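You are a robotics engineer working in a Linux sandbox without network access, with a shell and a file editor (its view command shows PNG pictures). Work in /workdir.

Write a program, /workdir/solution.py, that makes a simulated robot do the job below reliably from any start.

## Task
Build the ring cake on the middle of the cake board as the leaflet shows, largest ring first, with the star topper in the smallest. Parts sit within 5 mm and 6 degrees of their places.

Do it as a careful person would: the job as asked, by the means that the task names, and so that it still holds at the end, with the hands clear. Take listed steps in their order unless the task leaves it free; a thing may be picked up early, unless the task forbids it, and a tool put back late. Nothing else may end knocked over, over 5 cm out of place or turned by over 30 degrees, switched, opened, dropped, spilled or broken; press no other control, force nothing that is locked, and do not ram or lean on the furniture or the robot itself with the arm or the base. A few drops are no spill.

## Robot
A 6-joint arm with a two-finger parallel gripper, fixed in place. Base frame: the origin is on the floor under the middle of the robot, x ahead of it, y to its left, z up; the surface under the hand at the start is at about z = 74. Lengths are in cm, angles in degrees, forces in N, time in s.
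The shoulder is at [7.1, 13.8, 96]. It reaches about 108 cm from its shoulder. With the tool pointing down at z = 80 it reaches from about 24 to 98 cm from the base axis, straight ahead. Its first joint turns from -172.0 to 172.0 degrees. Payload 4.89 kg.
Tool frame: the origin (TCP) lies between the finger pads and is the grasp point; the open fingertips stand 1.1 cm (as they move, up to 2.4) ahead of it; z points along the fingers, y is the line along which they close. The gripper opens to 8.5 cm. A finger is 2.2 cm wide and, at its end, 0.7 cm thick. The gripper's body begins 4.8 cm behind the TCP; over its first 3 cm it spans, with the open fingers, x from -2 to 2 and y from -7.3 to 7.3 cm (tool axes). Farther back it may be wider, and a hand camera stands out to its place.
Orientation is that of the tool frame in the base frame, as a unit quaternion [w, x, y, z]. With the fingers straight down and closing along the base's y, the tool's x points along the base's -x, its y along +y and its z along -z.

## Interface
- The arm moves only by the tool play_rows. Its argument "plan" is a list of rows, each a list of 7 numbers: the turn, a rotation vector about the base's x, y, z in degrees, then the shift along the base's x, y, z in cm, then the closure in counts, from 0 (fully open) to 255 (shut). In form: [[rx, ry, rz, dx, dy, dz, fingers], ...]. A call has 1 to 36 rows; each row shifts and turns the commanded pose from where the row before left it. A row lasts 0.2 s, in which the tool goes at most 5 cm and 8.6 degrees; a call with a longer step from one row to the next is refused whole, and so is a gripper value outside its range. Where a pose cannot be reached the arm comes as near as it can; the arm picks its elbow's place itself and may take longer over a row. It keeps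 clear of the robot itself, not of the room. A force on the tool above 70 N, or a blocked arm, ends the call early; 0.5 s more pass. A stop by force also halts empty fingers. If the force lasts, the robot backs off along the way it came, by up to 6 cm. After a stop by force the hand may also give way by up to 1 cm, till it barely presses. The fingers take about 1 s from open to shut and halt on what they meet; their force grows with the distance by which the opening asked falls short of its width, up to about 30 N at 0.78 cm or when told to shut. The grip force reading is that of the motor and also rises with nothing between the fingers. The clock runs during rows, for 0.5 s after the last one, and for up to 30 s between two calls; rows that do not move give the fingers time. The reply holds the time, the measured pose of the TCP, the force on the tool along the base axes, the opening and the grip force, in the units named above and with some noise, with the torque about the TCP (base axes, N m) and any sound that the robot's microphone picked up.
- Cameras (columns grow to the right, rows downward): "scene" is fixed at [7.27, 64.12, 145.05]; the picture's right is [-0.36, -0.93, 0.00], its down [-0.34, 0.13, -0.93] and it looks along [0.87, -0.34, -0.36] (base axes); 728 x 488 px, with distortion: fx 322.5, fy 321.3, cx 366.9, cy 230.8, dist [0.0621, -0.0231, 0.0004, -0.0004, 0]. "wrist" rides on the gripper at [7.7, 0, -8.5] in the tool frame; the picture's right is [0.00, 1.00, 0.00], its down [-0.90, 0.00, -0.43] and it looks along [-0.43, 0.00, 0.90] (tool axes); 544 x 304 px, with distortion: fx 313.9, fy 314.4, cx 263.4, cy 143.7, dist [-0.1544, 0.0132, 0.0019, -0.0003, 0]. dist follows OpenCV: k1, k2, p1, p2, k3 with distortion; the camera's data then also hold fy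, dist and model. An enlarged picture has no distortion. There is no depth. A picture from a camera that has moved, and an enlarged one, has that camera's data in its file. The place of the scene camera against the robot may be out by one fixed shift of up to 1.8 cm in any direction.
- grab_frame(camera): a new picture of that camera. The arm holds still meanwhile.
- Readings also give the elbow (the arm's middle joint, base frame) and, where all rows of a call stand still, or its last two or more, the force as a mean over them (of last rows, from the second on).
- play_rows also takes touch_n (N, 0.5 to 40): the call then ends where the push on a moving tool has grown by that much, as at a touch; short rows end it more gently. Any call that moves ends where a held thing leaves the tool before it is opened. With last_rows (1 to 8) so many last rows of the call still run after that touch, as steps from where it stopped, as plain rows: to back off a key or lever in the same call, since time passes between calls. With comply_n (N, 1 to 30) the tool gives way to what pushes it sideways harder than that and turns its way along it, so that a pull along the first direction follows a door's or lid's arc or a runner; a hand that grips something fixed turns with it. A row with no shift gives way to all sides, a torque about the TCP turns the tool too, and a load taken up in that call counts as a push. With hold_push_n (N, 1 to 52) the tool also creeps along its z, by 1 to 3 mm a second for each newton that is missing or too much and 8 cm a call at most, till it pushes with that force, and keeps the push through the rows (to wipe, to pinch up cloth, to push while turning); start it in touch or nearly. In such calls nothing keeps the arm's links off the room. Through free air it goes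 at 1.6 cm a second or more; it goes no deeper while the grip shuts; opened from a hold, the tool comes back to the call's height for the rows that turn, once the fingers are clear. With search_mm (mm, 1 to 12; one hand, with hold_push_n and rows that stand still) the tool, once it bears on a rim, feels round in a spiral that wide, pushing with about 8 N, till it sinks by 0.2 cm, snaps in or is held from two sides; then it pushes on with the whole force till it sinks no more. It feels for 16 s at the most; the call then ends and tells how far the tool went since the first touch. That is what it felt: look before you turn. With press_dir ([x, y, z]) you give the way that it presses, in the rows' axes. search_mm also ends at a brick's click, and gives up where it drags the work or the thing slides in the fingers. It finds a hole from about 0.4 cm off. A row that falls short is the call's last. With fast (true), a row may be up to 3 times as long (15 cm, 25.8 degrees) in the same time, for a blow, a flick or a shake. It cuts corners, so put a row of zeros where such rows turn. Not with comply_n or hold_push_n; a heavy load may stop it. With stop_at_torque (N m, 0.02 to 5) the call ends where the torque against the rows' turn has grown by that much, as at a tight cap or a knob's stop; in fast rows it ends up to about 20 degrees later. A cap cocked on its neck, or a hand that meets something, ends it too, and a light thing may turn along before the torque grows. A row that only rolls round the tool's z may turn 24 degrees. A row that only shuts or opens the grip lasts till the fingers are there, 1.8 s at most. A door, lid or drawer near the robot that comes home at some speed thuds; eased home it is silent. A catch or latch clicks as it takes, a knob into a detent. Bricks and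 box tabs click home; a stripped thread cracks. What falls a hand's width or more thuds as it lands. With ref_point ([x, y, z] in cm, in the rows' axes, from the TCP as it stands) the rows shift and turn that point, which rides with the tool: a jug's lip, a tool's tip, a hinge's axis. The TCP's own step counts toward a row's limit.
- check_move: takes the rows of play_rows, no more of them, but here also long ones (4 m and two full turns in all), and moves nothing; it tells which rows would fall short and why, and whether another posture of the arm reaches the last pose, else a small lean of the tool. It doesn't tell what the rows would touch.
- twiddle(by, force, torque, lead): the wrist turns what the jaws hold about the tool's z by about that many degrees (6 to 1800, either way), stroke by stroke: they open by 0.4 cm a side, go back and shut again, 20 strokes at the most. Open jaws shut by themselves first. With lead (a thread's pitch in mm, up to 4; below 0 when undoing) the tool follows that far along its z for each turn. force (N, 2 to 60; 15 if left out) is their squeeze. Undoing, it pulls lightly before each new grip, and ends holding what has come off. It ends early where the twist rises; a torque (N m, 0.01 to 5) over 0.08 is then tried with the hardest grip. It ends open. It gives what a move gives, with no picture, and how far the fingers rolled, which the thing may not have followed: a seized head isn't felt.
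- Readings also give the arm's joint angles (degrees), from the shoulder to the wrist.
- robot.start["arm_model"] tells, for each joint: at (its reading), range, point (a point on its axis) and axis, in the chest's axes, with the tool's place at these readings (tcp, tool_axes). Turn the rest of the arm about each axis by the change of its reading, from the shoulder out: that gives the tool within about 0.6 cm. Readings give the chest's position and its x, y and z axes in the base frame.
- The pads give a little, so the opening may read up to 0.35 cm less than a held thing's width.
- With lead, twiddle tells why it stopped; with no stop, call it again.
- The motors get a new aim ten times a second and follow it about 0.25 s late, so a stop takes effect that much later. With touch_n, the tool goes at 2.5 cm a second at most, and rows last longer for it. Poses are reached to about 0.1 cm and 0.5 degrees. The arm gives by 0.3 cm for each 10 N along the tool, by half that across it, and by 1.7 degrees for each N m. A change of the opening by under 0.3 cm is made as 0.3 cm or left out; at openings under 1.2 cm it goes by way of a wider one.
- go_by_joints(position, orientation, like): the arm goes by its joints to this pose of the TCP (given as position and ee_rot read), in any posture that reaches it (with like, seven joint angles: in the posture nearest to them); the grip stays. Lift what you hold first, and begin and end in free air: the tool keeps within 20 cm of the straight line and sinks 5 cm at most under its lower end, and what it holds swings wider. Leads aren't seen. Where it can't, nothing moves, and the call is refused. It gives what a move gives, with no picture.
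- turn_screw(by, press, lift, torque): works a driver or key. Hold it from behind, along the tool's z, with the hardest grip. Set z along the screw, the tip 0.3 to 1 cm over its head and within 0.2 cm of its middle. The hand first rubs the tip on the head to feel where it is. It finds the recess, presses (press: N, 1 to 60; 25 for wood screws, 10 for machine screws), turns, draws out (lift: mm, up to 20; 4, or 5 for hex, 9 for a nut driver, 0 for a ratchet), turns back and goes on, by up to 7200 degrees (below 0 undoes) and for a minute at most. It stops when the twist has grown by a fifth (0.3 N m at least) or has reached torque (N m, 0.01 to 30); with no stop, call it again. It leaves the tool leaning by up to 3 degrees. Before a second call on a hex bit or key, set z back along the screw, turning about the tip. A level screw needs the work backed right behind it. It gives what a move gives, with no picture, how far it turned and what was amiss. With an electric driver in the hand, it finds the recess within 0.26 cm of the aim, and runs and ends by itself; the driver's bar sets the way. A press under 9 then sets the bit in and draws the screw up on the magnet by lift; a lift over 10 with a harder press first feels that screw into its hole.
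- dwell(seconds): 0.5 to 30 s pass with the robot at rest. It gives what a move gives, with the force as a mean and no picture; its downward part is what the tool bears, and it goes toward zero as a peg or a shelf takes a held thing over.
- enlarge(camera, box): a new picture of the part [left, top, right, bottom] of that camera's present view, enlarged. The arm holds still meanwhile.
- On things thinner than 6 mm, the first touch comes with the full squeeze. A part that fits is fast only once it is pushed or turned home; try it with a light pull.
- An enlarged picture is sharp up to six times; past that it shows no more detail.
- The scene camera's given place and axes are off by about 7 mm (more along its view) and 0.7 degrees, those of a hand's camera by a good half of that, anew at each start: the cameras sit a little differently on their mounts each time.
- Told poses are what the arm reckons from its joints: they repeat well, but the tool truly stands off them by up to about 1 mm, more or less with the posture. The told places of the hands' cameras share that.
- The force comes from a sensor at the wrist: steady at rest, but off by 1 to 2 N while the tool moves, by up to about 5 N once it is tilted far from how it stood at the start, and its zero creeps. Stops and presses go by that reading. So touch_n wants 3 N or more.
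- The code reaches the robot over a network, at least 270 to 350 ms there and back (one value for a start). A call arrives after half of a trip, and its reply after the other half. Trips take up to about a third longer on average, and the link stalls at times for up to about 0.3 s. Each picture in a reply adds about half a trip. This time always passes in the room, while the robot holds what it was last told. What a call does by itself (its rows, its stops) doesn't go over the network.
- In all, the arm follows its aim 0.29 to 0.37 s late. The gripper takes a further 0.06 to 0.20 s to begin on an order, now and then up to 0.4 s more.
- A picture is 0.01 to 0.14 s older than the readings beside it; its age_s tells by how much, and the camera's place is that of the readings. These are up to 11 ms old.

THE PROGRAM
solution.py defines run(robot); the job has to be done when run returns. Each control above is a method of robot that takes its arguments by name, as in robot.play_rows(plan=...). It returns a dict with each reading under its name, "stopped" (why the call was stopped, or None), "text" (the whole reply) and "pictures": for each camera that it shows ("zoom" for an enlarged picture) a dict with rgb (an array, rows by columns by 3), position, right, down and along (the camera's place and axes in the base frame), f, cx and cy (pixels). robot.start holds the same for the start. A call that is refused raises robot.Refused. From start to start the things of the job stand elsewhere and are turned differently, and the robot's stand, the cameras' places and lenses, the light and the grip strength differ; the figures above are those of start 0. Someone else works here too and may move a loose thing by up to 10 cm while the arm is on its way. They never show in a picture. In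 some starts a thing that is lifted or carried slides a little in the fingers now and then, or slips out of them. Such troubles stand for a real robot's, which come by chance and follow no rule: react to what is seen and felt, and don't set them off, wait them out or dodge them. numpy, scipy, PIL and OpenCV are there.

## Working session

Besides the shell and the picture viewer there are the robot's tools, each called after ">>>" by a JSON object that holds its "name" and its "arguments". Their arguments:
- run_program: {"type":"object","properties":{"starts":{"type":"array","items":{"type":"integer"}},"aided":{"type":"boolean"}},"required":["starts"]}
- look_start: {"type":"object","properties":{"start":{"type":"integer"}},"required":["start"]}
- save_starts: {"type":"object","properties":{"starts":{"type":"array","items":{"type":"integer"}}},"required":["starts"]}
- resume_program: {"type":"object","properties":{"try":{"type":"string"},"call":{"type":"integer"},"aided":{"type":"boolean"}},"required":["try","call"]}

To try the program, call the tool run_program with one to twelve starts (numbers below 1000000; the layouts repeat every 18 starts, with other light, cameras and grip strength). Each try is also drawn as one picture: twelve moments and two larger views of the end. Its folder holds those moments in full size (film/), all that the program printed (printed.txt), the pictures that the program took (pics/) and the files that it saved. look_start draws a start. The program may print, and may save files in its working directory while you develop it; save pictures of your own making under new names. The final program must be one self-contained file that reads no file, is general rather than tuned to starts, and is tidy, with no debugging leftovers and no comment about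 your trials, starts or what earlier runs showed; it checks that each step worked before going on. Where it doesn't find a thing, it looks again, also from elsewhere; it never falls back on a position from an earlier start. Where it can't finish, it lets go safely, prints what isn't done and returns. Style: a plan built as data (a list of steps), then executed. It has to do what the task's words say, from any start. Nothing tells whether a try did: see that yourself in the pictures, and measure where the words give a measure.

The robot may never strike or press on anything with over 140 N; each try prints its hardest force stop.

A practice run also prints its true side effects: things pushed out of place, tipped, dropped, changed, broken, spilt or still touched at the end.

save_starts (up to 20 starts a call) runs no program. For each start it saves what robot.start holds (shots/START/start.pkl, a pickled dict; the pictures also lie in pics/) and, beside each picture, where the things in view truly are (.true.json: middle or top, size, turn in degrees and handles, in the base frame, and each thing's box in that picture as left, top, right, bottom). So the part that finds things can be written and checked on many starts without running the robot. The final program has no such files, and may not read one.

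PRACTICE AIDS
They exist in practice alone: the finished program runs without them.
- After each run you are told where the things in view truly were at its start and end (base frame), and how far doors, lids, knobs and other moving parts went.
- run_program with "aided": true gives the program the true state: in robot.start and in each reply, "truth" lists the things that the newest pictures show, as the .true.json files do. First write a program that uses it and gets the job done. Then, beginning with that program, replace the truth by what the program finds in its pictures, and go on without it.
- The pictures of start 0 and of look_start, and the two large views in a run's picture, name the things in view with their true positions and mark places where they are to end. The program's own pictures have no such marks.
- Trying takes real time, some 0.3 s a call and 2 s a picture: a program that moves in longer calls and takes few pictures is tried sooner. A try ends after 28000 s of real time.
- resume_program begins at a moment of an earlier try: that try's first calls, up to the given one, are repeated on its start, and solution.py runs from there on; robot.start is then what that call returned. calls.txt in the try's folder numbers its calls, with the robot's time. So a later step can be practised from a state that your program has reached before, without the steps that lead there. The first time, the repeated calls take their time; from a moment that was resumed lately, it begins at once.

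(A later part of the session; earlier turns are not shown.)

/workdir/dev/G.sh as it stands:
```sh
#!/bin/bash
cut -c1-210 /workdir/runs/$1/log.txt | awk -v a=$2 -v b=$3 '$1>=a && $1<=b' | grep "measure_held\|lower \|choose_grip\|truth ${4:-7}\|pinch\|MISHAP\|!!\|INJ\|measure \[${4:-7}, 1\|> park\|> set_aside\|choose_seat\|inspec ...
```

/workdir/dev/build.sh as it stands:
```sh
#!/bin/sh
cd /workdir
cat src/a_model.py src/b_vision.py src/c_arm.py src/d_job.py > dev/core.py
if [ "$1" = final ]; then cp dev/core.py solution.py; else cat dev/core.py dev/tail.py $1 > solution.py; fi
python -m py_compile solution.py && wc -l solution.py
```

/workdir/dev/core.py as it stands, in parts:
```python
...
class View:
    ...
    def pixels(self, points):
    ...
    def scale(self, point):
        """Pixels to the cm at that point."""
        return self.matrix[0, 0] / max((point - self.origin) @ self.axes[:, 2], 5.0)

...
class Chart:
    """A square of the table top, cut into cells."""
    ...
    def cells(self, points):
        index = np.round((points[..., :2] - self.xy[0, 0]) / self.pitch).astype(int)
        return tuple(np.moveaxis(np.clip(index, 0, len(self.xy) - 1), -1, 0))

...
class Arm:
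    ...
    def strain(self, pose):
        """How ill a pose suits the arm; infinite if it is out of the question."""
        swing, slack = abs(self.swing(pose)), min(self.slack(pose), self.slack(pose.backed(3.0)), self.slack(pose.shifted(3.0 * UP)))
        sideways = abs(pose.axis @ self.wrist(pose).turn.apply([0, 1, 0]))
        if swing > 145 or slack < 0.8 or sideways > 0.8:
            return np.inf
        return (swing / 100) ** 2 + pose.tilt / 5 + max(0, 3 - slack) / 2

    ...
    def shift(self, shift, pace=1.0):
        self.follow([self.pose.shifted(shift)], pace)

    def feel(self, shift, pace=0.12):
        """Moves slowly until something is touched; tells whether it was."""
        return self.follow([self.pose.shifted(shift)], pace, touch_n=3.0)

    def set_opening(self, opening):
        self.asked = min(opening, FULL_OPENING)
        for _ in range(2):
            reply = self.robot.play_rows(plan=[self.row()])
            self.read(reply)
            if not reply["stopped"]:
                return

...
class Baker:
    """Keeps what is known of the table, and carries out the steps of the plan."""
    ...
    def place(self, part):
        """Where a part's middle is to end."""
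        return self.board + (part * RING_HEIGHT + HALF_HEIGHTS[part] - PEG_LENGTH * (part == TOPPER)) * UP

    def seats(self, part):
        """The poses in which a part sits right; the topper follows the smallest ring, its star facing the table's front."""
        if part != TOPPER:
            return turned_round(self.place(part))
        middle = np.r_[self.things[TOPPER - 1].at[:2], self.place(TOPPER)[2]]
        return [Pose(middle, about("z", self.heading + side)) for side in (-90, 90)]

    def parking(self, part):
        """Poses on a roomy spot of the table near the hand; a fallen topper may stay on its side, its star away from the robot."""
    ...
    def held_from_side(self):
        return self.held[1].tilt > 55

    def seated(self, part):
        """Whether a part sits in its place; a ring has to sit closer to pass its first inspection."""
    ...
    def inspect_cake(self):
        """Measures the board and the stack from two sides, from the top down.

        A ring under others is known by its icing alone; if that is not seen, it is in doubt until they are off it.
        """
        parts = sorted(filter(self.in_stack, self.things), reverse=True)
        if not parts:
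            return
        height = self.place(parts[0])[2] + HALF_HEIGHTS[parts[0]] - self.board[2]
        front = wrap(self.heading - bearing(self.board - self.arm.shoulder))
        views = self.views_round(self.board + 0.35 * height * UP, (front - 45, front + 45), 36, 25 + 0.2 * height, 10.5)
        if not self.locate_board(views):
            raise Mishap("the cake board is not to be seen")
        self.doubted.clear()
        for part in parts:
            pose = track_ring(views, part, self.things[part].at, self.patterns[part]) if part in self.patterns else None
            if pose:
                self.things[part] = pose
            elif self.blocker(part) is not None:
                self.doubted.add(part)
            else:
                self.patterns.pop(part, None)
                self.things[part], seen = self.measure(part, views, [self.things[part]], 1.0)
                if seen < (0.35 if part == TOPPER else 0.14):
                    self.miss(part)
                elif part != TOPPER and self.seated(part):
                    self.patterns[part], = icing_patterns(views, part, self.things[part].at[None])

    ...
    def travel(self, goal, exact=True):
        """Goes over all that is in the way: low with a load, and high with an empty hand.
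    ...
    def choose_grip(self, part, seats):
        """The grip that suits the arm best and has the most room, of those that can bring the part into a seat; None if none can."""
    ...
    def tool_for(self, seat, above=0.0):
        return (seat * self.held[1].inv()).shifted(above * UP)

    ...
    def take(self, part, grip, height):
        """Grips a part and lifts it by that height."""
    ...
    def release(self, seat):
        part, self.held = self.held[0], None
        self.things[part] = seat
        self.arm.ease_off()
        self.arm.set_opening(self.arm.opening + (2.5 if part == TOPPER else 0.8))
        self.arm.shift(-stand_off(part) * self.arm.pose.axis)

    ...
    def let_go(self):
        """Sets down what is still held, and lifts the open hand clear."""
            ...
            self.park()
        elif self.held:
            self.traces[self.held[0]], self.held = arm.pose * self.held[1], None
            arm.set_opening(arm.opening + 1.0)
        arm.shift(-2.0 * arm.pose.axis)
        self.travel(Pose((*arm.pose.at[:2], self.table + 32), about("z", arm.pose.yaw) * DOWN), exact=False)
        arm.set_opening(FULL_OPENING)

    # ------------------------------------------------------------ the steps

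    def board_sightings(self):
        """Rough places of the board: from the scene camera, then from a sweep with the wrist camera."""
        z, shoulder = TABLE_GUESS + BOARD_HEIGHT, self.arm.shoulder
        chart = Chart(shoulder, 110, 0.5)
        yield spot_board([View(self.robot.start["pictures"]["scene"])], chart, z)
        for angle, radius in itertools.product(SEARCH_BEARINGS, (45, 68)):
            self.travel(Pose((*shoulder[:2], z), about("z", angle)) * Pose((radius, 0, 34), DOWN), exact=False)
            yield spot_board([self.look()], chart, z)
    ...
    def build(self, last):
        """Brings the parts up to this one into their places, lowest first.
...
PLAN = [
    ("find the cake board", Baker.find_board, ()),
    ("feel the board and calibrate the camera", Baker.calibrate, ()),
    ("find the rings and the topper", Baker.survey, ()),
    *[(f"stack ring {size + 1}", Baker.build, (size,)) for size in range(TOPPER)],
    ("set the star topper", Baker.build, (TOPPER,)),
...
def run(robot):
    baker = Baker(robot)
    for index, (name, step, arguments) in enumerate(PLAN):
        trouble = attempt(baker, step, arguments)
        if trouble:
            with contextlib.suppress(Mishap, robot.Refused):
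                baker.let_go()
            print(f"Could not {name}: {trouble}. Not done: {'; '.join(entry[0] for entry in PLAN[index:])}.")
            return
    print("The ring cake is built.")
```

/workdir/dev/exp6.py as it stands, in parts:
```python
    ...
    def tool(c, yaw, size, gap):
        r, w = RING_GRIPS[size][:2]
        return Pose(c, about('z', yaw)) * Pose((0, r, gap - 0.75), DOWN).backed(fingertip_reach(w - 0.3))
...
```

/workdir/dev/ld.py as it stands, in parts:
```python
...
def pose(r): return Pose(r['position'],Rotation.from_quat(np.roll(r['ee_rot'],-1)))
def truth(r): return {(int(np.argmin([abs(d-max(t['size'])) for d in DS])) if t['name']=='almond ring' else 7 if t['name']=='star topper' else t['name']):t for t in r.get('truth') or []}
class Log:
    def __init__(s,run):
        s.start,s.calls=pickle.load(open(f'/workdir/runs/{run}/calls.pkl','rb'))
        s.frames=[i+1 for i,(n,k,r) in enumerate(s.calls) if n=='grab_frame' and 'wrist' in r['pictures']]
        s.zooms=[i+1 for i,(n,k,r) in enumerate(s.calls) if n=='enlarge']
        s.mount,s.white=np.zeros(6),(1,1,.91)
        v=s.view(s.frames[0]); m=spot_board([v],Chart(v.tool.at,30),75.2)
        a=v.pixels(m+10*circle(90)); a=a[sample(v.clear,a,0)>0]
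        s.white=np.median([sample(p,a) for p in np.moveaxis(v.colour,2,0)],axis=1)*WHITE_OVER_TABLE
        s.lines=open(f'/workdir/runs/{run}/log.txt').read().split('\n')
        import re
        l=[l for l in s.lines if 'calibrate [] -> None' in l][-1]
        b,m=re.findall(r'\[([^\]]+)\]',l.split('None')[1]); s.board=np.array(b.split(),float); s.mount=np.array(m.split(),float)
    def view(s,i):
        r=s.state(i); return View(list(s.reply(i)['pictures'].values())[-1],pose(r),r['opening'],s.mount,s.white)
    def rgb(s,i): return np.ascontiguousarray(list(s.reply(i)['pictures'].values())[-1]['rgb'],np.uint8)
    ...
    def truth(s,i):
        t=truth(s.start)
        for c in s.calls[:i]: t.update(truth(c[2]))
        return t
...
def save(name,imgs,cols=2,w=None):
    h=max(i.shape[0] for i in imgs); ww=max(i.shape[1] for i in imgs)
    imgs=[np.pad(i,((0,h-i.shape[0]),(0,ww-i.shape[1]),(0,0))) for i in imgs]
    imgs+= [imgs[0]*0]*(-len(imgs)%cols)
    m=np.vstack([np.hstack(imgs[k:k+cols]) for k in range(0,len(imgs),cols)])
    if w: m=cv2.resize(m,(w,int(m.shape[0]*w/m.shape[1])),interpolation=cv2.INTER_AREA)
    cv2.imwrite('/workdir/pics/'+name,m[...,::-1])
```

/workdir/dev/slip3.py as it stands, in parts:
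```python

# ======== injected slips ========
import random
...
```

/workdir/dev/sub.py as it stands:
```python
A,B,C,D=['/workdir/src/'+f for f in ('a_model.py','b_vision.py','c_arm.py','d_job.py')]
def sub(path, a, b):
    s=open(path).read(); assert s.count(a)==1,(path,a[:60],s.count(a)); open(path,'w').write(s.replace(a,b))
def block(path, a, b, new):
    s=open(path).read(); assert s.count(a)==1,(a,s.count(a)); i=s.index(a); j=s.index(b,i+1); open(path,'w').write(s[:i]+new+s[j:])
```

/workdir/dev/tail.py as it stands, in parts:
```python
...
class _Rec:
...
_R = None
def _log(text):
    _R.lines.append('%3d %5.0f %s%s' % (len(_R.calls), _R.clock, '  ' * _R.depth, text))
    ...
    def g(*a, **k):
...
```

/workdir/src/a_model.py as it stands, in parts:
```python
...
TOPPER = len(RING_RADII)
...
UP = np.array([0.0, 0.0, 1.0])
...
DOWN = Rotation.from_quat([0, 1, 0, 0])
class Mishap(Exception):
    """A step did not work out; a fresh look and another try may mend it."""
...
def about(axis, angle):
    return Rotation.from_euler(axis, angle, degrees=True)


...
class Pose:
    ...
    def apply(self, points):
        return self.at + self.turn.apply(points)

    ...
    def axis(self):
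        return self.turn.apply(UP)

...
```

```bash
cd /workdir && cat > dev/e31.py <<'E'
from sub import *
sub(D,'''        return self.held[1].tilt > 55''','''        return self.held[0] == TOPPER and self.held[1].tilt > 40''')
sub(D,'''    # ------------------------------------------------------------ the steps
''','''    def put_down_here(self):
        if self.held:
            self.arm.feel((self.table + 3 - self.arm.pose.at[2]) * UP)
            self.release(self.arm.pose * self.held[1])

    def give_up(self):
        """Lets go safely: a part that can't be set aside is lowered until it touches something."""
        for step in (self.let_go, self.put_down_here, self.let_go):
            with contextlib.suppress(Mishap, self.robot.Refused):
                step()

    # ------------------------------------------------------------ the steps
''')
sub(D,'''            with contextlib.suppress(Mishap, robot.Refused):
                baker.let_go()
''','''            baker.give_up()
''')
E
cat > dev/slip4.py <<'E'

# ======== injected topplings ========
import random
def _topple(b, k):
    if k in b.__dict__.setdefault('done', set()): return
    t = _R.truth.get(7); bd = _R.truth.get('cake board')
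    if t: _R.brief.append('OK%.2f' % np.hypot(*np.subtract(t['centre'], bd['centre'])[:2]))
    if k == NTOP: b.done.add(k); return
    if not b.seated(TOPPER): b.build(TOPPER)
    rng = random.Random(int(b.robot.start['pictures']['wrist']['rgb'].sum()) + k); arm = b.arm
    b.take(TOPPER, b.choose_grip(TOPPER, b.parking(TOPPER)), 3.0)
    ground = b.ground(3.0, bare=False); cake = b.ground(3.0, bare=True)
    while True:
        at = b.board + rng.uniform(*RADII) * about('z', rng.uniform(0, 360)).apply([1, 0, 0]); at[2] = b.table + 6.5
        lean = rng.uniform(0, 360)
        seat = Pose(at, about('z', lean) * about('y', 30) * about('z', rng.choice((0, 90, 180, 270))))
        ahead = at + 6 * about('z', lean).apply([1, 0, 0])
        if all(abs(ground[b.chart.cells(p)] - cake[b.chart.cells(p)]) < 0.1 for p in (at, ahead)) and arm.strain(b.tool_for(seat)) < np.inf: break
    b.travel(b.tool_for(seat), exact=False)
    b.done.add(k)
    arm.set_opening(3.0); arm.set_opening(6.0); arm.shift(0.05 * UP); arm.squeeze = 0
    _log('INJECT 7'); b.robot.grab_frame(camera='scene'); t = _R.truth.get(7)
    _R.brief.append('INJ r%.0f t%s' % (np.hypot(*np.subtract(t['centre'], bd['centre'])[:2]), t.get('tilt')))
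    m = Mishap('injected'); m.seen = 1
    raise m
NTOP, RADII = 4, (7, 24)
_last = PLAN.pop()
for _k in range(NTOP + 1):
    PLAN += [('topple %d' % _k, _topple, (_k,)), ('set again %d' % _k, Baker.build, (TOPPER,))]
PLAN.append(_last)
E
cd dev && python e31.py && ./build.sh dev/slip4.py && cat > z3.py <<'E'
from ld import *
import time
L=Log('027_start36')
class R: start=L.start
b=Baker(R); b.board=L.board; b.heading=0; b.chart=Chart(b.board,56); b.clutter=np.full(b.chart.xy.shape[:2],b.table,np.float32)
b.things={k:Pose(b.place(k)) for k in range(7)}
print(b.board)
for at in ((-12,0),(0,-14),(0,14),(-3,-25),(8,-20),(-22,-8)):
  out=[]
  for yaw in range(0,360,30):
    turn=about('z',yaw+90)*about('x',103.5)
    b.things[7]=Pose((*(b.board[:2]+at),b.table+1.1),turn); b.arm.pose=Pose(b.things[7].at+20*UP,DOWN)
    t=time.time(); g=b.choose_grip(7,b.seats(7)); k='D'
    if not g: g=b.choose_grip(7,b.parking(7)); k='p'
    out.append('%s%s/%.0f'%(k,'-' if not g else '%.0f'%np.degrees(np.arccos(-g.tool.axis[2])),time.time()-t))
  print(at,' '.join(out))
E
python z3.py
```

```text
1481 solution.py
[ 75.07 -18.03  75.17]
(-12, 0) p105/0 p105/0 p105/0 p105/0 p105/0 p105/0 p105/0 D75/0 p105/0 p105/0 p105/0 p105/0
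(0, -14) D75/0 p105/0 p105/0 D75/0 p105/0 p105/0 p105/0 D75/0 D75/0 D75/0 D75/0 D75/0
(0, 14) D75/0 D75/0 D75/0 D75/0 D75/0 p105/0 p105/0 p105/0 p105/0 D75/0 p105/0 p105/0
(-3, -25) D75/0 D75/0 D75/0 D75/0 p105/0 p105/0 p105/0 D75/0 D75/0 D75/0 D75/0 p105/0
(8, -20) p105/0 p105/0 D75/0 D75/0 p105/0 p105/0 p105/0 D75/0 D75/0 p105/0 p105/0 p105/0
(-22, -8) D75/0 D75/0 D75/0 D75/0 p105/0 p105/0 p105/0 D75/0 D75/0 D75/0 D75/0 D75/0
```

>>> {"name": "run_program", "arguments": {"starts": [18,19,20,21,22,28,29,35], "aided": true}}

```text
start 18: the program ran to its end; ended at 1559 s after 776 calls; force stops 0; side effects: none; picture: runs/028_start18/film.png
truly, at the start (base frame, cm): cake board middle [75.0, -18.0, 74.6], turned -90.0 degrees; almond ring middle [80.9, 4.3, 74.7], turned -9.0 degrees; almond ring middle [79.7, -38.6, 74.7], turned 17.0 degrees; almond ring middle [63.0, -35.5, 74.7], turned 62.0 degrees; almond ring middle [63.0, -1.5, 74.7], turned 93.0 degrees; almond ring middle [58.9, -20.9, 74.7], turned 109.0 degrees; almond ring middle [67.6, 12.0, 74.7], turned 166.0 degrees; almond ring middle [61.1, -10.7, 74.7], turned -176.0 degrees; star topper middle [73.1, -53.5, 78.0], turned 98.0 degrees; topper rest middle [69.5, -45.2, 74.8], turned 0.0 degrees
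truly, at the end (base frame, cm): cake board middle [75.0, -18.0, 74.6], turned -90.0 degrees; almond ring middle [75.1, -18.0, 75.9], turned -10.0 degrees; almond ring middle [75.1, -18.0, 77.4], turned 16.0 degrees; almond ring middle [75.1, -18.0, 78.9], turned 61.0 degrees; almond ring middle [75.0, -17.9, 80.4], turned 92.0 degrees; almond ring middle [75.1, -18.0, 81.9], turned 109.0 degrees; almond ring middle [75.0, -17.9, 83.4], turned 166.0 degrees; almond ring middle [75.1, -18.1, 84.9], turned -176.0 degrees; star topper middle [75.0, -18.0, 88.5], turned 90.0 degrees; topper rest middle [69.5, -45.2, 74.8], turned 0.0 degrees
truly, parts that move: brown carton right bottom flap turns from 90 (shut) to 0 (open) degrees: -0 at the start, -0 to -0 on the way, -0 at the end; brown carton right wall turns from 90 (shut) to 0 (open) degrees: 2 at the start, 2 to 2 on the way, 2 at the end; brown carton back wall turns from 90 (shut) to 0 (open) degrees: 178 at the start, 178 to 178 on the way, 178 at the end; brown carton back top flap turns from 90 (shut) to 0 (open) degrees: 0 at the start, 0 to 0 on the way, 0 at the end; brown carton back bottom flap turns from 90 (shut) to 0 (open) degrees: 0 at the start, 0 to 0 on the way, 0 at the end
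The ring cake is built.
takes 18 ['OK0.00', 'INJ r22 t35', 'OK0.00', 'INJ r10 t92', 'OK0.00', 'INJ r14 t37', 'OK0.00', 'INJ r13 t103', 'OK0.00'] 1992s

start 19: the program ran to its end; ended at 11667 s after 5689 calls; force stops 0; side effects: none; picture: runs/028_start19/film.png
truly, at the start (base frame, cm): cake board middle [90.0, -18.0, 74.6], turned -90.0 degrees; almond ring middle [99.0, 0.6, 74.7], turned 176.0 degrees; almond ring middle [94.8, -37.5, 74.7], turned 29.0 degrees; almond ring middle [77.0, -33.7, 74.7], turned 94.0 degrees; almond ring middle [82.4, -1.5, 74.7], turned 96.0 degrees; almond ring middle [75.1, -20.0, 74.7], turned 96.0 degrees; almond ring middle [87.3, 12.8, 74.7], turned 6.0 degrees; almond ring middle [70.9, -7.6, 74.7], turned -166.0 degrees; star topper middle [76.0, -47.5, 78.0], turned -157.0 degrees
truly, at the end (base frame, cm): cake board middle [90.0, -18.0, 74.6], turned -90.0 degrees; almond ring middle [90.0, -18.0, 75.9], turned 135.0 degrees; almond ring middle [90.1, -18.0, 77.4], turned 29.0 degrees; almond ring middle [90.0, -17.9, 78.9], turned 93.0 degrees; almond ring middle [90.0, -18.0, 80.4], turned 97.0 degrees; almond ring middle [90.1, -17.9, 81.9], turned 97.0 degrees; almond ring middle [90.1, -17.9, 83.4], turned 8.0 degrees; almond ring middle [90.1, -18.0, 84.9], turned -172.0 degrees; star topper middle [83.6, -2.1, 75.9], turned -155.0 degrees; red tape gun middle [85.4, 25.0, 76.9], turned 0.0 degrees
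truly, parts that move: brown carton back wall turns from 90 (shut) to 0 (open) degrees: 178 at the start, 178 to 178 on the way, 178 at the end; brown carton right wall turns from 90 (shut) to 0 (open) degrees: 2 at the start, 2 to 2 on the way, 2 at the end; brown carton right bottom flap turns from 90 (shut) to 0 (open) degrees: -0 at the start, -0 to -0 on the way, -0 at the end; brown carton back top flap turns from 90 (shut) to 0 (open) degrees: 0 at the start, 0 to 0 on the way, 0 at the end; brown carton back bottom flap turns from 90 (shut) to 0 (open) degrees: 0 at the start, 0 to 0 on the way, 0 at the end; brown carton right top flap turns from 90 (shut) to 0 (open) degrees: -0 at the start, -0 to -0 on the way, -0 at the end; brown carton front bottom flap turns from 90 (shut) to 0 (open) degrees: 0 at the start, 0 to 0 on the way, 0 at the end; brown carton left bottom flap turns from 90 (shut) to 0 (open) degrees: 0 at the start, 0 to 0 on the way, 0 at the end
Could not set again 1: the part slipped out of the fingers. Not done: set again 1; topple 2; set again 2; topple 3; set again 3; topple 4; set again 4; take the hand away.
takes 102 ['play@75:stopped in row 9: the held thing left th', 'check_part[1]@171:the part is not where it was', 'OK0.10', 'INJ r15 t34', 'OK0.10', 'INJ r13 t82', 'check_hold@1257:the part slipped out of the fingers', 'play@1846:stopped in row 5: the held thing left th', 'check_hold@2118:the part slipped out of the fingers', 'check_hold@2634:the part slipped out of the fingers', 'check_hold@3422:the part slipped out of the fingers', 'check_hold@3581:the part slipped out of the fingers', 'check_hold@3801:the part slipped out of the fingers', 'build[7]@5008:the parts do not stay in their places', 'play@5299:stopped in row 4: the held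 thing left th', 'check_hold@5683:the part slipped out of the fingers'] 12438s

start 20: the program ran to its end; ended at 1616 s after 847 calls; force stops 0; side effects: rc star on the floor; picture: runs/028_start20/film.png
truly, at the start (base frame, cm): cake board middle [85.0, -13.0, 74.6], turned -90.0 degrees; almond ring middle [92.8, 6.7, 74.7], turned -9.0 degrees; almond ring middle [90.2, -35.8, 74.7], turned 3.0 degrees; almond ring middle [73.0, -30.5, 74.7], turned 62.0 degrees; almond ring middle [76.4, 4.7, 74.7], turned 114.0 degrees; almond ring middle [68.0, -16.0, 74.7], turned 124.0 degrees; almond ring middle [71.5, 17.4, 74.7], turned -88.0 degrees; almond ring middle [65.2, -3.8, 74.7], turned 177.0 degrees; star topper middle [78.5, -47.5, 78.0], turned 168.0 degrees; topper rest middle [79.5, -40.2, 74.8], turned 0.0 degrees
truly, at the end (base frame, cm): cake board middle [85.0, -13.0, 74.6], turned -90.0 degrees; almond ring middle [85.1, -13.0, 75.9], turned -11.0 degrees; almond ring middle [85.1, -13.0, 77.4], turned -13.0 degrees; almond ring middle [85.2, -13.1, 78.9], turned 62.0 degrees; almond ring middle [85.1, -13.0, 80.4], turned 130.0 degrees; almond ring middle [85.1, -13.0, 81.9], turned 123.0 degrees; almond ring middle [85.1, -13.0, 83.4], turned -88.0 degrees; almond ring middle [85.2, -13.0, 84.9], turned 177.0 degrees; star topper middle [38.4, -15.5, 1.1], turned -172.0 degrees; topper rest middle [79.5, -40.2, 74.8], turned 0.0 degrees
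truly, parts that move: brown carton right wall turns from 90 (shut) to 0 (open) degrees: 2 at the start, 2 to 2 on the way, 2 at the end; brown carton back bottom flap turns from 90 (shut) to 0 (open) degrees: 0 at the start, 0 to 0 on the way, 0 at the end; brown carton back wall turns from 90 (shut) to 0 (open) degrees: 178 at the start, 178 to 178 on the way, 178 at the end; brown carton back top flap turns from 90 (shut) to 0 (open) degrees: 0 at the start, 0 to 0 on the way, 0 at the end; brown carton right bottom flap turns from 90 (shut) to 0 (open) degrees: -0 at the start, -0 to -0 on the way, -0 at the end
Could not set again 0: the part is not to be seen. Not done: set again 0; topple 1; set again 1; topple 2; set again 2; topple 3; set again 3; topple 4; set again 4; take the hand away.
takes 12 ['check_part[1]@89:the part is not where it was', 'play@220:stopped in row 10: the held thing left t', 'play@296:stopped in row 13: the held thing left t', 'OK0.22', 'INJ r47 t103', 'build[7]@553:the part is not to be seen', 'build[7]@585:the part is not to be seen', 'build[7]@617:the part is not to be seen', 'build[7]@649:the part is not to be seen', 'build[7]@681:the part is not to be seen', 'build[7]@713:the part is not to be seen', 'build[7]@745:the part is not to be seen', 'build[7]@777:the part is not to be seen', 'build[7]@809:the part is not to be seen', 'build[7]@841:the part is not to be seen'] 2020s

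start 21: the program ran to its end; ended at 2346 s after 1207 calls; force stops 0; side effects: none; picture: runs/028_start21/film.png
truly, at the start (base frame, cm): cake board middle [40.3, -58.7, 74.6], turned -135.0 degrees; almond ring middle [61.4, -50.3, 74.7], turned -50.0 degrees; almond ring middle [31.5, -80.0, 74.7], turned -28.0 degrees; almond ring middle [19.0, -62.2, 74.7], turned 23.0 degrees; almond ring middle [44.8, -38.8, 74.7], turned 51.0 degrees; almond ring middle [26.2, -48.8, 74.7], turned 79.0 degrees; almond ring middle [53.5, -32.0, 74.7], turned 53.0 degrees; almond ring middle [32.4, -37.5, 74.7], turned 139.0 degrees; star topper middle [9.8, -77.7, 78.0], turned 178.0 degrees; topper rest middle [17.2, -74.0, 74.8], turned -45.0 degrees
truly, at the end (base frame, cm): cake board middle [40.3, -58.7, 74.6], turned -135.0 degrees; almond ring middle [40.4, -58.7, 75.9], turned -50.0 degrees; almond ring middle [40.3, -58.7, 77.4], turned -28.0 degrees; almond ring middle [40.3, -58.7, 78.9], turned 22.0 degrees; almond ring middle [40.2, -58.6, 80.4], turned 43.0 degrees; almond ring middle [40.4, -58.7, 81.9], turned 110.0 degrees; almond ring middle [40.3, -58.7, 83.4], turned 53.0 degrees; almond ring middle [40.4, -58.8, 84.9], turned 137.0 degrees; star topper middle [40.3, -58.7, 88.5], turned -134.0 degrees; topper rest middle [17.2, -74.0, 74.8], turned -45.0 degrees
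truly, parts that move: brown carton right bottom flap turns from 90 (shut) to 0 (open) degrees: -0 at the start, -0 to -0 on the way, -0 at the end; brown carton right wall turns from 90 (shut) to 0 (open) degrees: 2 at the start, 2 to 2 on the way, 2 at the end; brown carton back wall turns from 90 (shut) to 0 (open) degrees: 178 at the start, 178 to 178 on the way, 178 at the end; brown carton back bottom flap turns from 90 (shut) to 0 (open) degrees: 0 at the start, 0 to 0 on the way, 0 at the end; brown carton back top flap turns from 90 (shut) to 0 (open) degrees: 0 at the start, 0 to 0 on the way, 0 at the end; brown carton right top flap turns from 90 (shut) to 0 (open) degrees: -0 at the start, -0 to -0 on the way, -0 at the end
The ring cake is built.
takes 28 ['play@67:stopped in row 5: the held thing left th', 'play@272:stopped in row 4: the held thing left th', 'play@358:stopped in row 7: the held thing left th', 'OK0.22', 'INJ r17 t103', 'OK0.20', 'INJ r9 t73', 'OK0.22', 'INJ r20 t103', 'OK0.10', 'INJ r20 t103', 'OK0.00'] 3054s

start 22: the program ran to its end; ended at 1744 s after 880 calls; force stops 0; side effects: none; picture: runs/028_start22/film.png
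truly, at the start (base frame, cm): cake board middle [70.0, -8.0, 74.6], turned -90.0 degrees; almond ring middle [73.5, 12.7, 74.7], turned -7.0 degrees; almond ring middle [74.1, -27.7, 74.7], turned 33.0 degrees; almond ring middle [58.0, -25.5, 74.7], turned 62.0 degrees; almond ring middle [58.5, 10.6, 74.7], turned 93.0 degrees; almond ring middle [53.0, -11.0, 74.7], turned 124.0 degrees; almond ring middle [60.0, 22.2, 74.7], turned -172.0 degrees; almond ring middle [55.4, 0.2, 74.7], turned -144.0 degrees; star topper middle [67.1, -41.9, 78.0], turned -161.0 degrees; topper rest middle [64.5, -35.2, 74.8], turned 0.0 degrees
truly, at the end (base frame, cm): cake board middle [70.0, -8.0, 74.6], turned -90.0 degrees; almond ring middle [70.1, -8.0, 75.9], turned -4.0 degrees; almond ring middle [70.0, -8.1, 77.4], turned 32.0 degrees; almond ring middle [70.1, -8.0, 78.9], turned 61.0 degrees; almond ring middle [70.0, -8.1, 80.4], turned 92.0 degrees; almond ring middle [70.1, -8.1, 81.9], turned 124.0 degrees; almond ring middle [70.1, -8.0, 83.4], turned -176.0 degrees; almond ring middle [70.1, -8.1, 84.9], turned -143.0 degrees; star topper middle [70.2, -8.0, 88.5], turned 86.0 degrees; topper rest middle [64.5, -35.2, 74.8], turned 0.0 degrees
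truly, parts that move: brown carton back top flap turns from 90 (shut) to 0 (open) degrees: 0 at the start, 0 to 0 on the way, 0 at the end; brown carton back wall turns from 90 (shut) to 0 (open) degrees: 178 at the start, 178 to 178 on the way, 178 at the end; brown carton back bottom flap turns from 90 (shut) to 0 (open) degrees: 0 at the start, 0 to 0 on the way, 0 at the end; brown carton right wall turns from 90 (shut) to 0 (open) degrees: 2 at the start, 2 to 2 on the way, 2 at the end; brown carton right top flap turns from 90 (shut) to 0 (open) degrees: -0 at the start, -0 to -0 on the way, -0 at the end
The ring cake is built.
takes 20 ['play@259:stopped in row 7: the held thing left th', 'OK0.22', 'INJ r19 t38', 'OK0.14', 'INJ r21 t103', 'OK0.10', 'INJ r21 t103', 'OK0.14', 'INJ r19 t38', 'OK0.20'] 2225s

start 28: the program ran to its end; ended at 2440 s after 1271 calls; force stops 0; side effects: none; picture: runs/028_start28/film.png
truly, at the start (base frame, cm): cake board middle [40.3, -65.7, 74.6], turned -135.0 degrees; almond ring middle [61.0, -53.4, 74.7], turned -39.0 degrees; almond ring middle [29.6, -81.5, 74.7], turned -21.0 degrees; almond ring middle [18.0, -67.1, 74.7], turned 29.0 degrees; almond ring middle [40.2, -42.5, 74.7], turned 50.0 degrees; almond ring middle [26.2, -55.9, 74.7], turned 79.0 degrees; almond ring middle [51.7, -36.0, 74.7], turned -76.0 degrees; almond ring middle [34.6, -50.8, 74.7], turned 133.0 degrees; star topper middle [15.4, -89.0, 78.0], turned 49.0 degrees; red tape gun middle [67.5, -32.0, 76.9], turned -45.0 degrees; brown carton right bottom flap middle [73.4, -11.1, 74.4], turned to -0.0 degrees (shut 90.0, open 0.0); brown carton back bottom flap middle [75.6, -8.4, 75.1], turned to 0.0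 degrees (shut 90.0, open 0.0); brown carton right wall middle [79.2, -17.0, 74.4], turned to 2.0 degrees (shut 90.0, open 0.0); brown carton back wall middle [81.7, -14.5, 75.1], turned to 178.0 degrees (shut 90.0, open 0.0)
truly, at the end (base frame, cm): cake board middle [40.3, -65.7, 74.6], turned -135.0 degrees; almond ring middle [40.3, -65.8, 75.9], turned -36.0 degrees; almond ring middle [40.4, -65.8, 77.4], turned -21.0 degrees; almond ring middle [40.4, -65.8, 78.9], turned 29.0 degrees; almond ring middle [40.3, -65.8, 80.4], turned 49.0 degrees; almond ring middle [40.4, -65.8, 81.9], turned 78.0 degrees; almond ring middle [40.3, -65.8, 83.4], turned -77.0 degrees; almond ring middle [40.3, -65.8, 84.9], turned 138.0 degrees; star topper middle [46.9, -74.5, 75.5], turned -5.0 degrees; topper rest middle [17.2, -81.1, 74.8], turned -45.0 degrees
truly, parts that move: brown carton right bottom flap turns from 90 (shut) to 0 (open) degrees: -0 at the start, -0 to -0 on the way, -0 at the end; brown carton back bottom flap turns from 90 (shut) to 0 (open) degrees: 0 at the start, 0 to 0 on the way, 0 at the end; brown carton right wall turns from 90 (shut) to 0 (open) degrees: 2 at the start, 2 to 2 on the way, 2 at the end; brown carton back wall turns from 90 (shut) to 0 (open) degrees: 178 at the start, 178 to 178 on the way, 178 at the end; brown carton right top flap turns from 90 (shut) to 0 (open) degrees: -0 at the start, -0 to -0 on the way, -0 at the end; brown carton back top flap turns from 90 (shut) to 0 (open) degrees: 0 at the start, 0 to 0 on the way, 0 at the end
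Could not set again 3: there is no room or reach for the hand. Not done: set again 3; topple 4; set again 4; take the hand away.
takes 23 ['check_part[0]@47:the part is not where it was', 'OK0.14', 'INJ r17 t39', 'OK0.10', 'INJ r15 t40', 'OK0.20', 'INJ r18 t82', 'OK0.20', 'INJ r11 t92', 'set_aside[7]@977:there is no room or reach for the hand', 'set_aside[7]@1009:there is no room or reach for the hand', 'set_aside[7]@1041:there is no room or reach for the hand', 'set_aside[7]@1073:there is no room or reach for the hand', 'set_aside[7]@1105:there is no room or reach for the hand', 'set_aside[7]@1137:there is no room or reach for the hand', 'set_aside[7]@1169:there is no room or reach for the hand', 'set_aside[7]@1201:there is no room or reach for the hand', 'set_aside[7]@1233:there is no room or reach for the hand', 'set_aside[7]@1265:there is no room or reach for the hand'] 3011s

start 29: the program ran to its end; ended at 1892 s after 956 calls; force stops 0; side effects: none; picture: runs/028_start29/film.png
truly, at the start (base frame, cm): cake board middle [40.3, -51.6, 74.6], turned -135.0 degrees; almond ring middle [56.9, -41.6, 74.7], turned -43.0 degrees; almond ring middle [33.1, -73.8, 74.7], turned 8.0 degrees; almond ring middle [21.3, -56.0, 74.7], turned 32.0 degrees; almond ring middle [42.9, -31.5, 74.7], turned 45.0 degrees; almond ring middle [26.2, -41.7, 74.7], turned 79.0 degrees; almond ring middle [50.6, -22.5, 74.7], turned 122.0 degrees; almond ring middle [34.6, -36.6, 74.7], turned 141.0 degrees; star topper middle [23.5, -82.2, 78.0], turned -3.0 degrees; topper rest middle [17.2, -67.0, 74.8], turned -45.0 degrees
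truly, at the end (base frame, cm): cake board middle [40.3, -51.6, 74.6], turned -135.0 degrees; almond ring middle [40.4, -51.7, 75.9], turned -42.0 degrees; almond ring middle [40.4, -51.6, 77.4], turned 8.0 degrees; almond ring middle [40.4, -51.7, 78.9], turned 33.0 degrees; almond ring middle [40.4, -51.6, 80.4], turned 45.0 degrees; almond ring middle [40.3, -51.6, 81.9], turned 79.0 degrees; almond ring middle [40.3, -51.6, 83.4], turned 125.0 degrees; almond ring middle [40.5, -51.7, 84.9], turned 141.0 degrees; star topper middle [51.9, -50.5, 75.1], turned 143.0 degrees; topper rest middle [17.2, -67.0, 74.8], turned -45.0 degrees
truly, parts that move: brown carton right wall turns from 90 (shut) to 0 (open) degrees: 2 at the start, 2 to 2 on the way, 2 at the end; brown carton right bottom flap turns from 90 (shut) to 0 (open) degrees: -0 at the start, -0 to -0 on the way, -0 at the end; brown carton right top flap turns from 90 (shut) to 0 (open) degrees: -0 at the start, -0 to -0 on the way, -0 at the end; brown carton back bottom flap turns from 90 (shut) to 0 (open) degrees: 0 at the start, 0 to 0 on the way, 0 at the end; brown carton back wall turns from 90 (shut) to 0 (open) degrees: 178 at the start, 178 to 178 on the way, 178 at the end
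Could not set again 2: the part is not to be seen. Not done: set again 2; topple 3; set again 3; topple 4; set again 4; take the hand away.
takes 15 ['play@65:stopped in row 12: the held thing left t', 'OK0.22', 'INJ r10 t82', 'OK0.28', 'INJ r25 t103', 'OK0.14', 'INJ r12 t103', 'build[7]@662:the part is not to be seen', 'build[7]@694:the part is not to be seen', 'build[7]@726:the part is not to be seen', 'build[7]@758:the part is not to be seen', 'build[7]@790:the part is not to be seen', 'build[7]@822:the part is not to be seen', 'build[7]@854:the part is not to be seen', 'build[7]@886:the part is not to be seen', 'build[7]@918:the part is not to be seen', 'build[7]@950:the part is not to be seen'] 2304s

start 35: the program ran to its end; ended at 1524 s after 829 calls; force stops 0; side effects: none; picture: runs/028_start35/film.png
truly, at the start (base frame, cm): cake board middle [68.9, -7.0, 74.6], turned -88.0 degrees; almond ring middle [74.6, 12.2, 74.7], turned 5.0 degrees; almond ring middle [74.7, -26.0, 74.7], turned 35.0 degrees; almond ring middle [58.0, -25.5, 74.7], turned 62.0 degrees; almond ring middle [53.0, 9.9, 74.7], turned 75.0 degrees; almond ring middle [53.0, -11.0, 74.7], turned 124.0 degrees; almond ring middle [58.9, 21.3, 74.7], turned 16.0 degrees; almond ring middle [54.4, -1.2, 74.7], turned -169.0 degrees; star topper middle [72.0, -44.1, 78.0], turned -143.0 degrees; topper rest middle [64.5, -35.2, 74.8], turned 0.0 degrees
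truly, at the end (base frame, cm): cake board middle [68.9, -7.0, 74.6], turned -88.0 degrees; almond ring middle [68.8, -6.9, 75.9], turned 4.0 degrees; almond ring middle [68.9, -6.9, 77.4], turned 35.0 degrees; almond ring middle [68.9, -6.9, 78.9], turned 62.0 degrees; almond ring middle [68.9, -6.9, 80.4], turned 76.0 degrees; almond ring middle [69.1, -6.9, 81.9], turned 123.0 degrees; almond ring middle [68.9, -6.8, 83.4], turned 14.0 degrees; almond ring middle [68.9, -6.9, 84.9], turned -168.0 degrees; star topper middle [83.5, -0.3, 75.6], turned -70.0 degrees; topper rest middle [64.5, -35.2, 74.8], turned 0.0 degrees; leaflet middle [96.8, -3.0, 87.3], turned -85.0 degrees
truly, parts that move: brown carton right bottom flap turns from 90 (shut) to 0 (open) degrees: -0 at the start, -0 to -0 on the way, -0 at the end; brown carton right wall turns from 90 (shut) to 0 (open) degrees: 2 at the start, 2 to 2 on the way, 2 at the end; brown carton right top flap turns from 90 (shut) to 0 (open) degrees: -0 at the start, -0 to -0 on the way, -0 at the end; brown carton back wall turns from 90 (shut) to 0 (open) degrees: 178 at the start, 178 to 178 on the way, 178 at the end; brown carton back bottom flap turns from 90 (shut) to 0 (open) degrees: 0 at the start, 0 to 0 on the way, 0 at the end; brown carton back top flap turns from 90 (shut) to 0 (open) degrees: 0 at the start, 0 to 0 on the way, 0 at the end
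Could not set again 1: there is no room or reach for the hand. Not done: set again 1; topple 2; set again 2; topple 3; set again 3; topple 4; set again 4; take the hand away.
takes 13 ['check_part[1]@92:the part is not where it was', 'OK0.10', 'INJ r14 t103', 'OK0.22', 'INJ r16 t91', 'set_aside[7]@535:there is no room or reach for the hand', 'set_aside[7]@567:there is no room or reach for the hand', 'set_aside[7]@599:there is no room or reach for the hand', 'set_aside[7]@631:there is no room or reach for the hand', 'set_aside[7]@663:there is no room or reach for the hand', 'set_aside[7]@695:there is no room or reach for the hand', 'set_aside[7]@727:there is no room or reach for the hand', 'set_aside[7]@759:there is no room or reach for the hand', 'set_aside[7]@791:there is no room or reach for the hand', 'set_aside[7]@823:there is no room or reach for the hand'] 1971s
```

```bash
cd /workdir; n=$(grep INJECT runs/028_start19/log.txt | tail -1 | awk '{print $1}'); dev/G.sh 028_start19 $n $((n+190)) | head -70
```

```text
623 INJECT 7
652 measure [7, 1.0] -> (P([79.8 -9.46 76.08] y135 t80.1), 0.50) 
659 inspect_cake None 0:0.08 1:0.03 2:0.09 3:0.07 4:0.09 5:0.11 6:0.04 doubt []
659 choose_grip [7] 
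659 > set_aside [7]
659 choose_grip [7] -> Grip(tool=P([ 1.69 -0.45 -0.87] y165 t75.0), width=3.45, opening=6.0, force=8) 
671 truth 7 [79.9, -9.5, 75.9] yaw -172.0 tilt 82
675 truth 7 [79.9, -9.4, 75.9] yaw -174.0 tilt 82
680 pinch [3.45, 8] (2.79, 3.17, 16.8)
681 truth 7 [79.9, -9.4, 78.3] yaw -173.0 tilt 82
681 > park []
681 choose_seat P([77.24 -7.41 75.88] y148 t80.1) 
682 truth 7 [77.3, -7.4, 78.8] yaw -160.0 tilt 82
682 measure_held True ((7, P([-1.25 0. 1.49] y176 t75.1)), P([77.22 -7.36 78.91] y148 t80.0), 16.6)
683 truth 7 [77.3, -7.4, 75.9] yaw -160.0 tilt 82
683 lower [P([77.24 -7.41 75.88] y148 t80.1), 3.0] (P([77.29 -7.36 76.09] y148 t80.0), 16.8)
708 measure [7, 1.0] -> (P([77.38 -7.14 75.81] y148 t87.6), 0.49) 
715 inspect_cake None 0:0.09 1:0.02 2:0.08 3:0.04 4:0.09 5:0.09 6:0.05 doubt []
715 choose_grip [7] 
715 > set_aside [7]
715 choose_grip [7] -> Grip(tool=P([ 1.69 -0.45 -0.87] y165 t75.0), width=3.45, opening=6.0, force=8) 
721 truth 7 [77.4, -7.3, 75.9] yaw -162.0 tilt 82
725 truth 7 [77.4, -7.2, 75.9] yaw -162.0 tilt 82
729 truth 7 [77.5, -7.2, 75.9] yaw -163.0 tilt 82
730 truth 7 [77.4, -7.2, 75.9] yaw -161.0 tilt 82
731 truth 7 [77.5, -7.2, 75.9] yaw -161.0 tilt 82
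736 pinch [3.45, 8] (2.81, 3.2, 16.8)
737 truth 7 [77.5, -7.2, 78.4] yaw -162.0 tilt 82
737 > park []
737 choose_seat P([77.51 -7.18 75.6 ] y146 t87.6) 
738 truth 7 [77.5, -7.4, 78.7] yaw -163.0 tilt 82
738 measure_held True ((7, P([-1.3 0. 1.46] y176 t75.1)), P([77.46 -7.26 78.59] y146 t87.7), 16.6)
739 truth 7 [77.6, -7.3, 78.7] yaw -163.0 tilt 82
740 truth 7 [77.5, -7.4, 78.8] yaw -163.0 tilt 82
741 truth 7 [77.6, -7.4, 75.9] yaw -163.0 tilt 82
741 lower [P([77.51 -7.18 75.6 ] y146 t87.6), 3.0] (P([77.58 -7.24 75.81] y146 t87.3), 16.5)
767 measure [7, 1.0] -> (P([77.6 -7.27 75.88] y142 t85.6), 0.52) 
774 inspect_cake None 0:0.08 1:0.01 2:0.08 3:0.07 4:0.11 5:0.10 6:0.05 doubt []
774 choose_grip [7] 
774 > set_aside [7]
774 choose_grip [7] -> Grip(tool=P([ 1.69 -0.45 -0.87] y165 t75.0), width=3.45, opening=6.0, force=8) 
792 truth 7 [77.7, -7.3, 75.9] yaw -166.0 tilt 82
793 truth 7 [77.6, -7.4, 75.9] yaw -164.0 tilt 82
794 truth 7 [77.7, -7.3, 75.9] yaw -165.0 tilt 82
795 truth 7 [77.6, -7.4, 75.9] yaw -164.0 tilt 82
796 truth 7 [77.7, -7.3, 75.9] yaw -164.0 tilt 82
797 truth 7 [77.7, -7.4, 75.9] yaw -164.0 tilt 82
797 pinch [3.45, 8] (2.74, 3.17, 17.3)
798 truth 7 [77.7, -7.3, 78.4] yaw -164.0 tilt 82
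798 > park []
798 choose_seat P([77.77 -6.65 75.68] y147 t85.6) 
799 truth 7 [77.8, -6.7, 78.7] yaw -159.0 tilt 82
799 measure_held True ((7, P([-1.34 0. 1.46] y176 t75.1)), P([77.72 -6.69 78.64] y147 t85.7), 17.0)
800 truth 7 [77.9, -6.7, 78.8] yaw -159.0 tilt 82
801 truth 7 [77.9, -6.7, 75.9] yaw -159.0 tilt 82
801 lower [P([77.77 -6.65 75.68] y147 t85.6), 3.0] (P([77.79 -6.64 75.9 ] y147 t85.7), 17.4)
```

```bash
cd /workdir && for s in 28 29 35; do echo == $s; n=$(grep INJECT runs/028_start$s/log.txt | tail -1 | awk '{print $1}'); dev/G.sh 028_start$s $n $((n+100)) | head -12; done
```

```text
== 28
941 INJECT 7
970 measure [7, 1.0] -> (P([ 46.81 -74.69 75.34] y-87 t85.7), 0.61) 
977 inspect_cake None 0:0.05 1:0.05 2:0.06 3:0.06 4:0.12 5:0.10 6:0.08 doubt []
977 choose_grip [7] 
977 > set_aside [7]
977 choose_grip [7] 
977 MISHAP in set_aside: there is no room or reach for the hand
1002 measure [7, 1.0] -> (P([ 46.81 -74.69 75.35] y-87 t85.9), 0.61) 
1009 inspect_cake None 0:0.05 1:0.08 2:0.06 3:0.08 4:0.13 5:0.10 6:0.08 doubt []
1009 choose_grip [7] 
1009 > set_aside [7]
1009 choose_grip [7] 
== 29
626 INJECT 7
655 measure [7, 1.0] -> (P([ 52.04 -50.5 74.78] y68 t75.8), 0.38) 
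662 inspect_cake None 0:0.09 1:0.06 2:0.04 3:0.12 4:0.07 5:0.06 6:0.21 doubt []
662 MISHAP in build: the part is not to be seen
687 measure [7, 1.0] -> (P([ 51.95 -50.47 74.91] y16 t84.3), 0.36) 
694 inspect_cake None 0:0.08 1:0.07 2:0.08 3:0.13 4:0.06 5:0.05 6:0.20 doubt []
694 MISHAP in build: the part is not to be seen
719 measure [7, 1.0] -> (P([ 51.94 -50.55 74.82] y72 t79.0), 0.40) 
726 inspect_cake None 0:0.08 1:0.07 2:0.08 3:0.14 4:0.06 5:0.05 6:0.21 doubt []
726 MISHAP in build: the part is not to be seen
== 35
499 INJECT 7
528 measure [7, 1.0] -> (P([83.47 -0.15 75.4 ] y-164 t87.2), 0.60) 
535 inspect_cake None 0:0.17 1:0.16 2:0.14 3:0.13 4:0.21 5:0.20 6:0.09 doubt []
535 choose_grip [7] 
535 > set_aside [7]
535 choose_grip [7] 
535 MISHAP in set_aside: there is no room or reach for the hand
560 measure [7, 1.0] -> (P([83.46 -0.15 75.38] y-165 t86.9), 0.65) 
567 inspect_cake None 0:0.19 1:0.17 2:0.12 3:0.11 4:0.17 5:0.18 6:0.10 doubt []
567 choose_grip [7] 
567 > set_aside [7]
567 choose_grip [7] 
```

```bash
cd /workdir/dev && cat > z4.py <<'E'
from ld import *
imgs=[]
for run,end in (('028_start19',708),('028_start28',970),('028_start29',655),('028_start35',528)):
    L=Log(run)
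    zs=[z for z in L.zooms if z<=end][-3:]
    t=L.truth(end)[7]; print(run,t)
    for z in zs:
        v=L.view(z); im=L.rgb(z); c=v.pixels(np.array(t['centre'])); s=v.scale(np.array(t['centre']))*11
        M=np.float32([[200/s,0,200-c[0]*200/s],[0,200/s,140-c[1]*200/s]])
        imgs.append(cv2.warpAffine(im,M,(400,280)))
save('a.png',imgs,3)
E
python z4.py
```

```text
028_start19 {'name': 'star topper', 'centre': [77.3, -7.4, 75.9], 'size': [4.6, 3.2, 8.0], 'yaw': -160.0, 'tilt': 82, 'foot_top_z': [72.9, 79.0]}
028_start28 {'name': 'star topper', 'centre': [46.9, -74.5, 75.5], 'size': [4.6, 3.2, 8.0], 'yaw': -5.0, 'tilt': 92, 'foot_top_z': [72.8, 78.2]}
028_start29 {'name': 'star topper', 'centre': [51.9, -50.5, 75.1], 'size': [4.6, 3.2, 8.0], 'yaw': 143.0, 'tilt': 103, 'foot_top_z': [72.3, 78.0]}
028_start35 {'name': 'star topper', 'centre': [83.5, -0.3, 75.6], 'size': [4.6, 3.2, 8.0], 'yaw': -70.0, 'tilt': 91, 'foot_top_z': [72.9, 78.2]}
```

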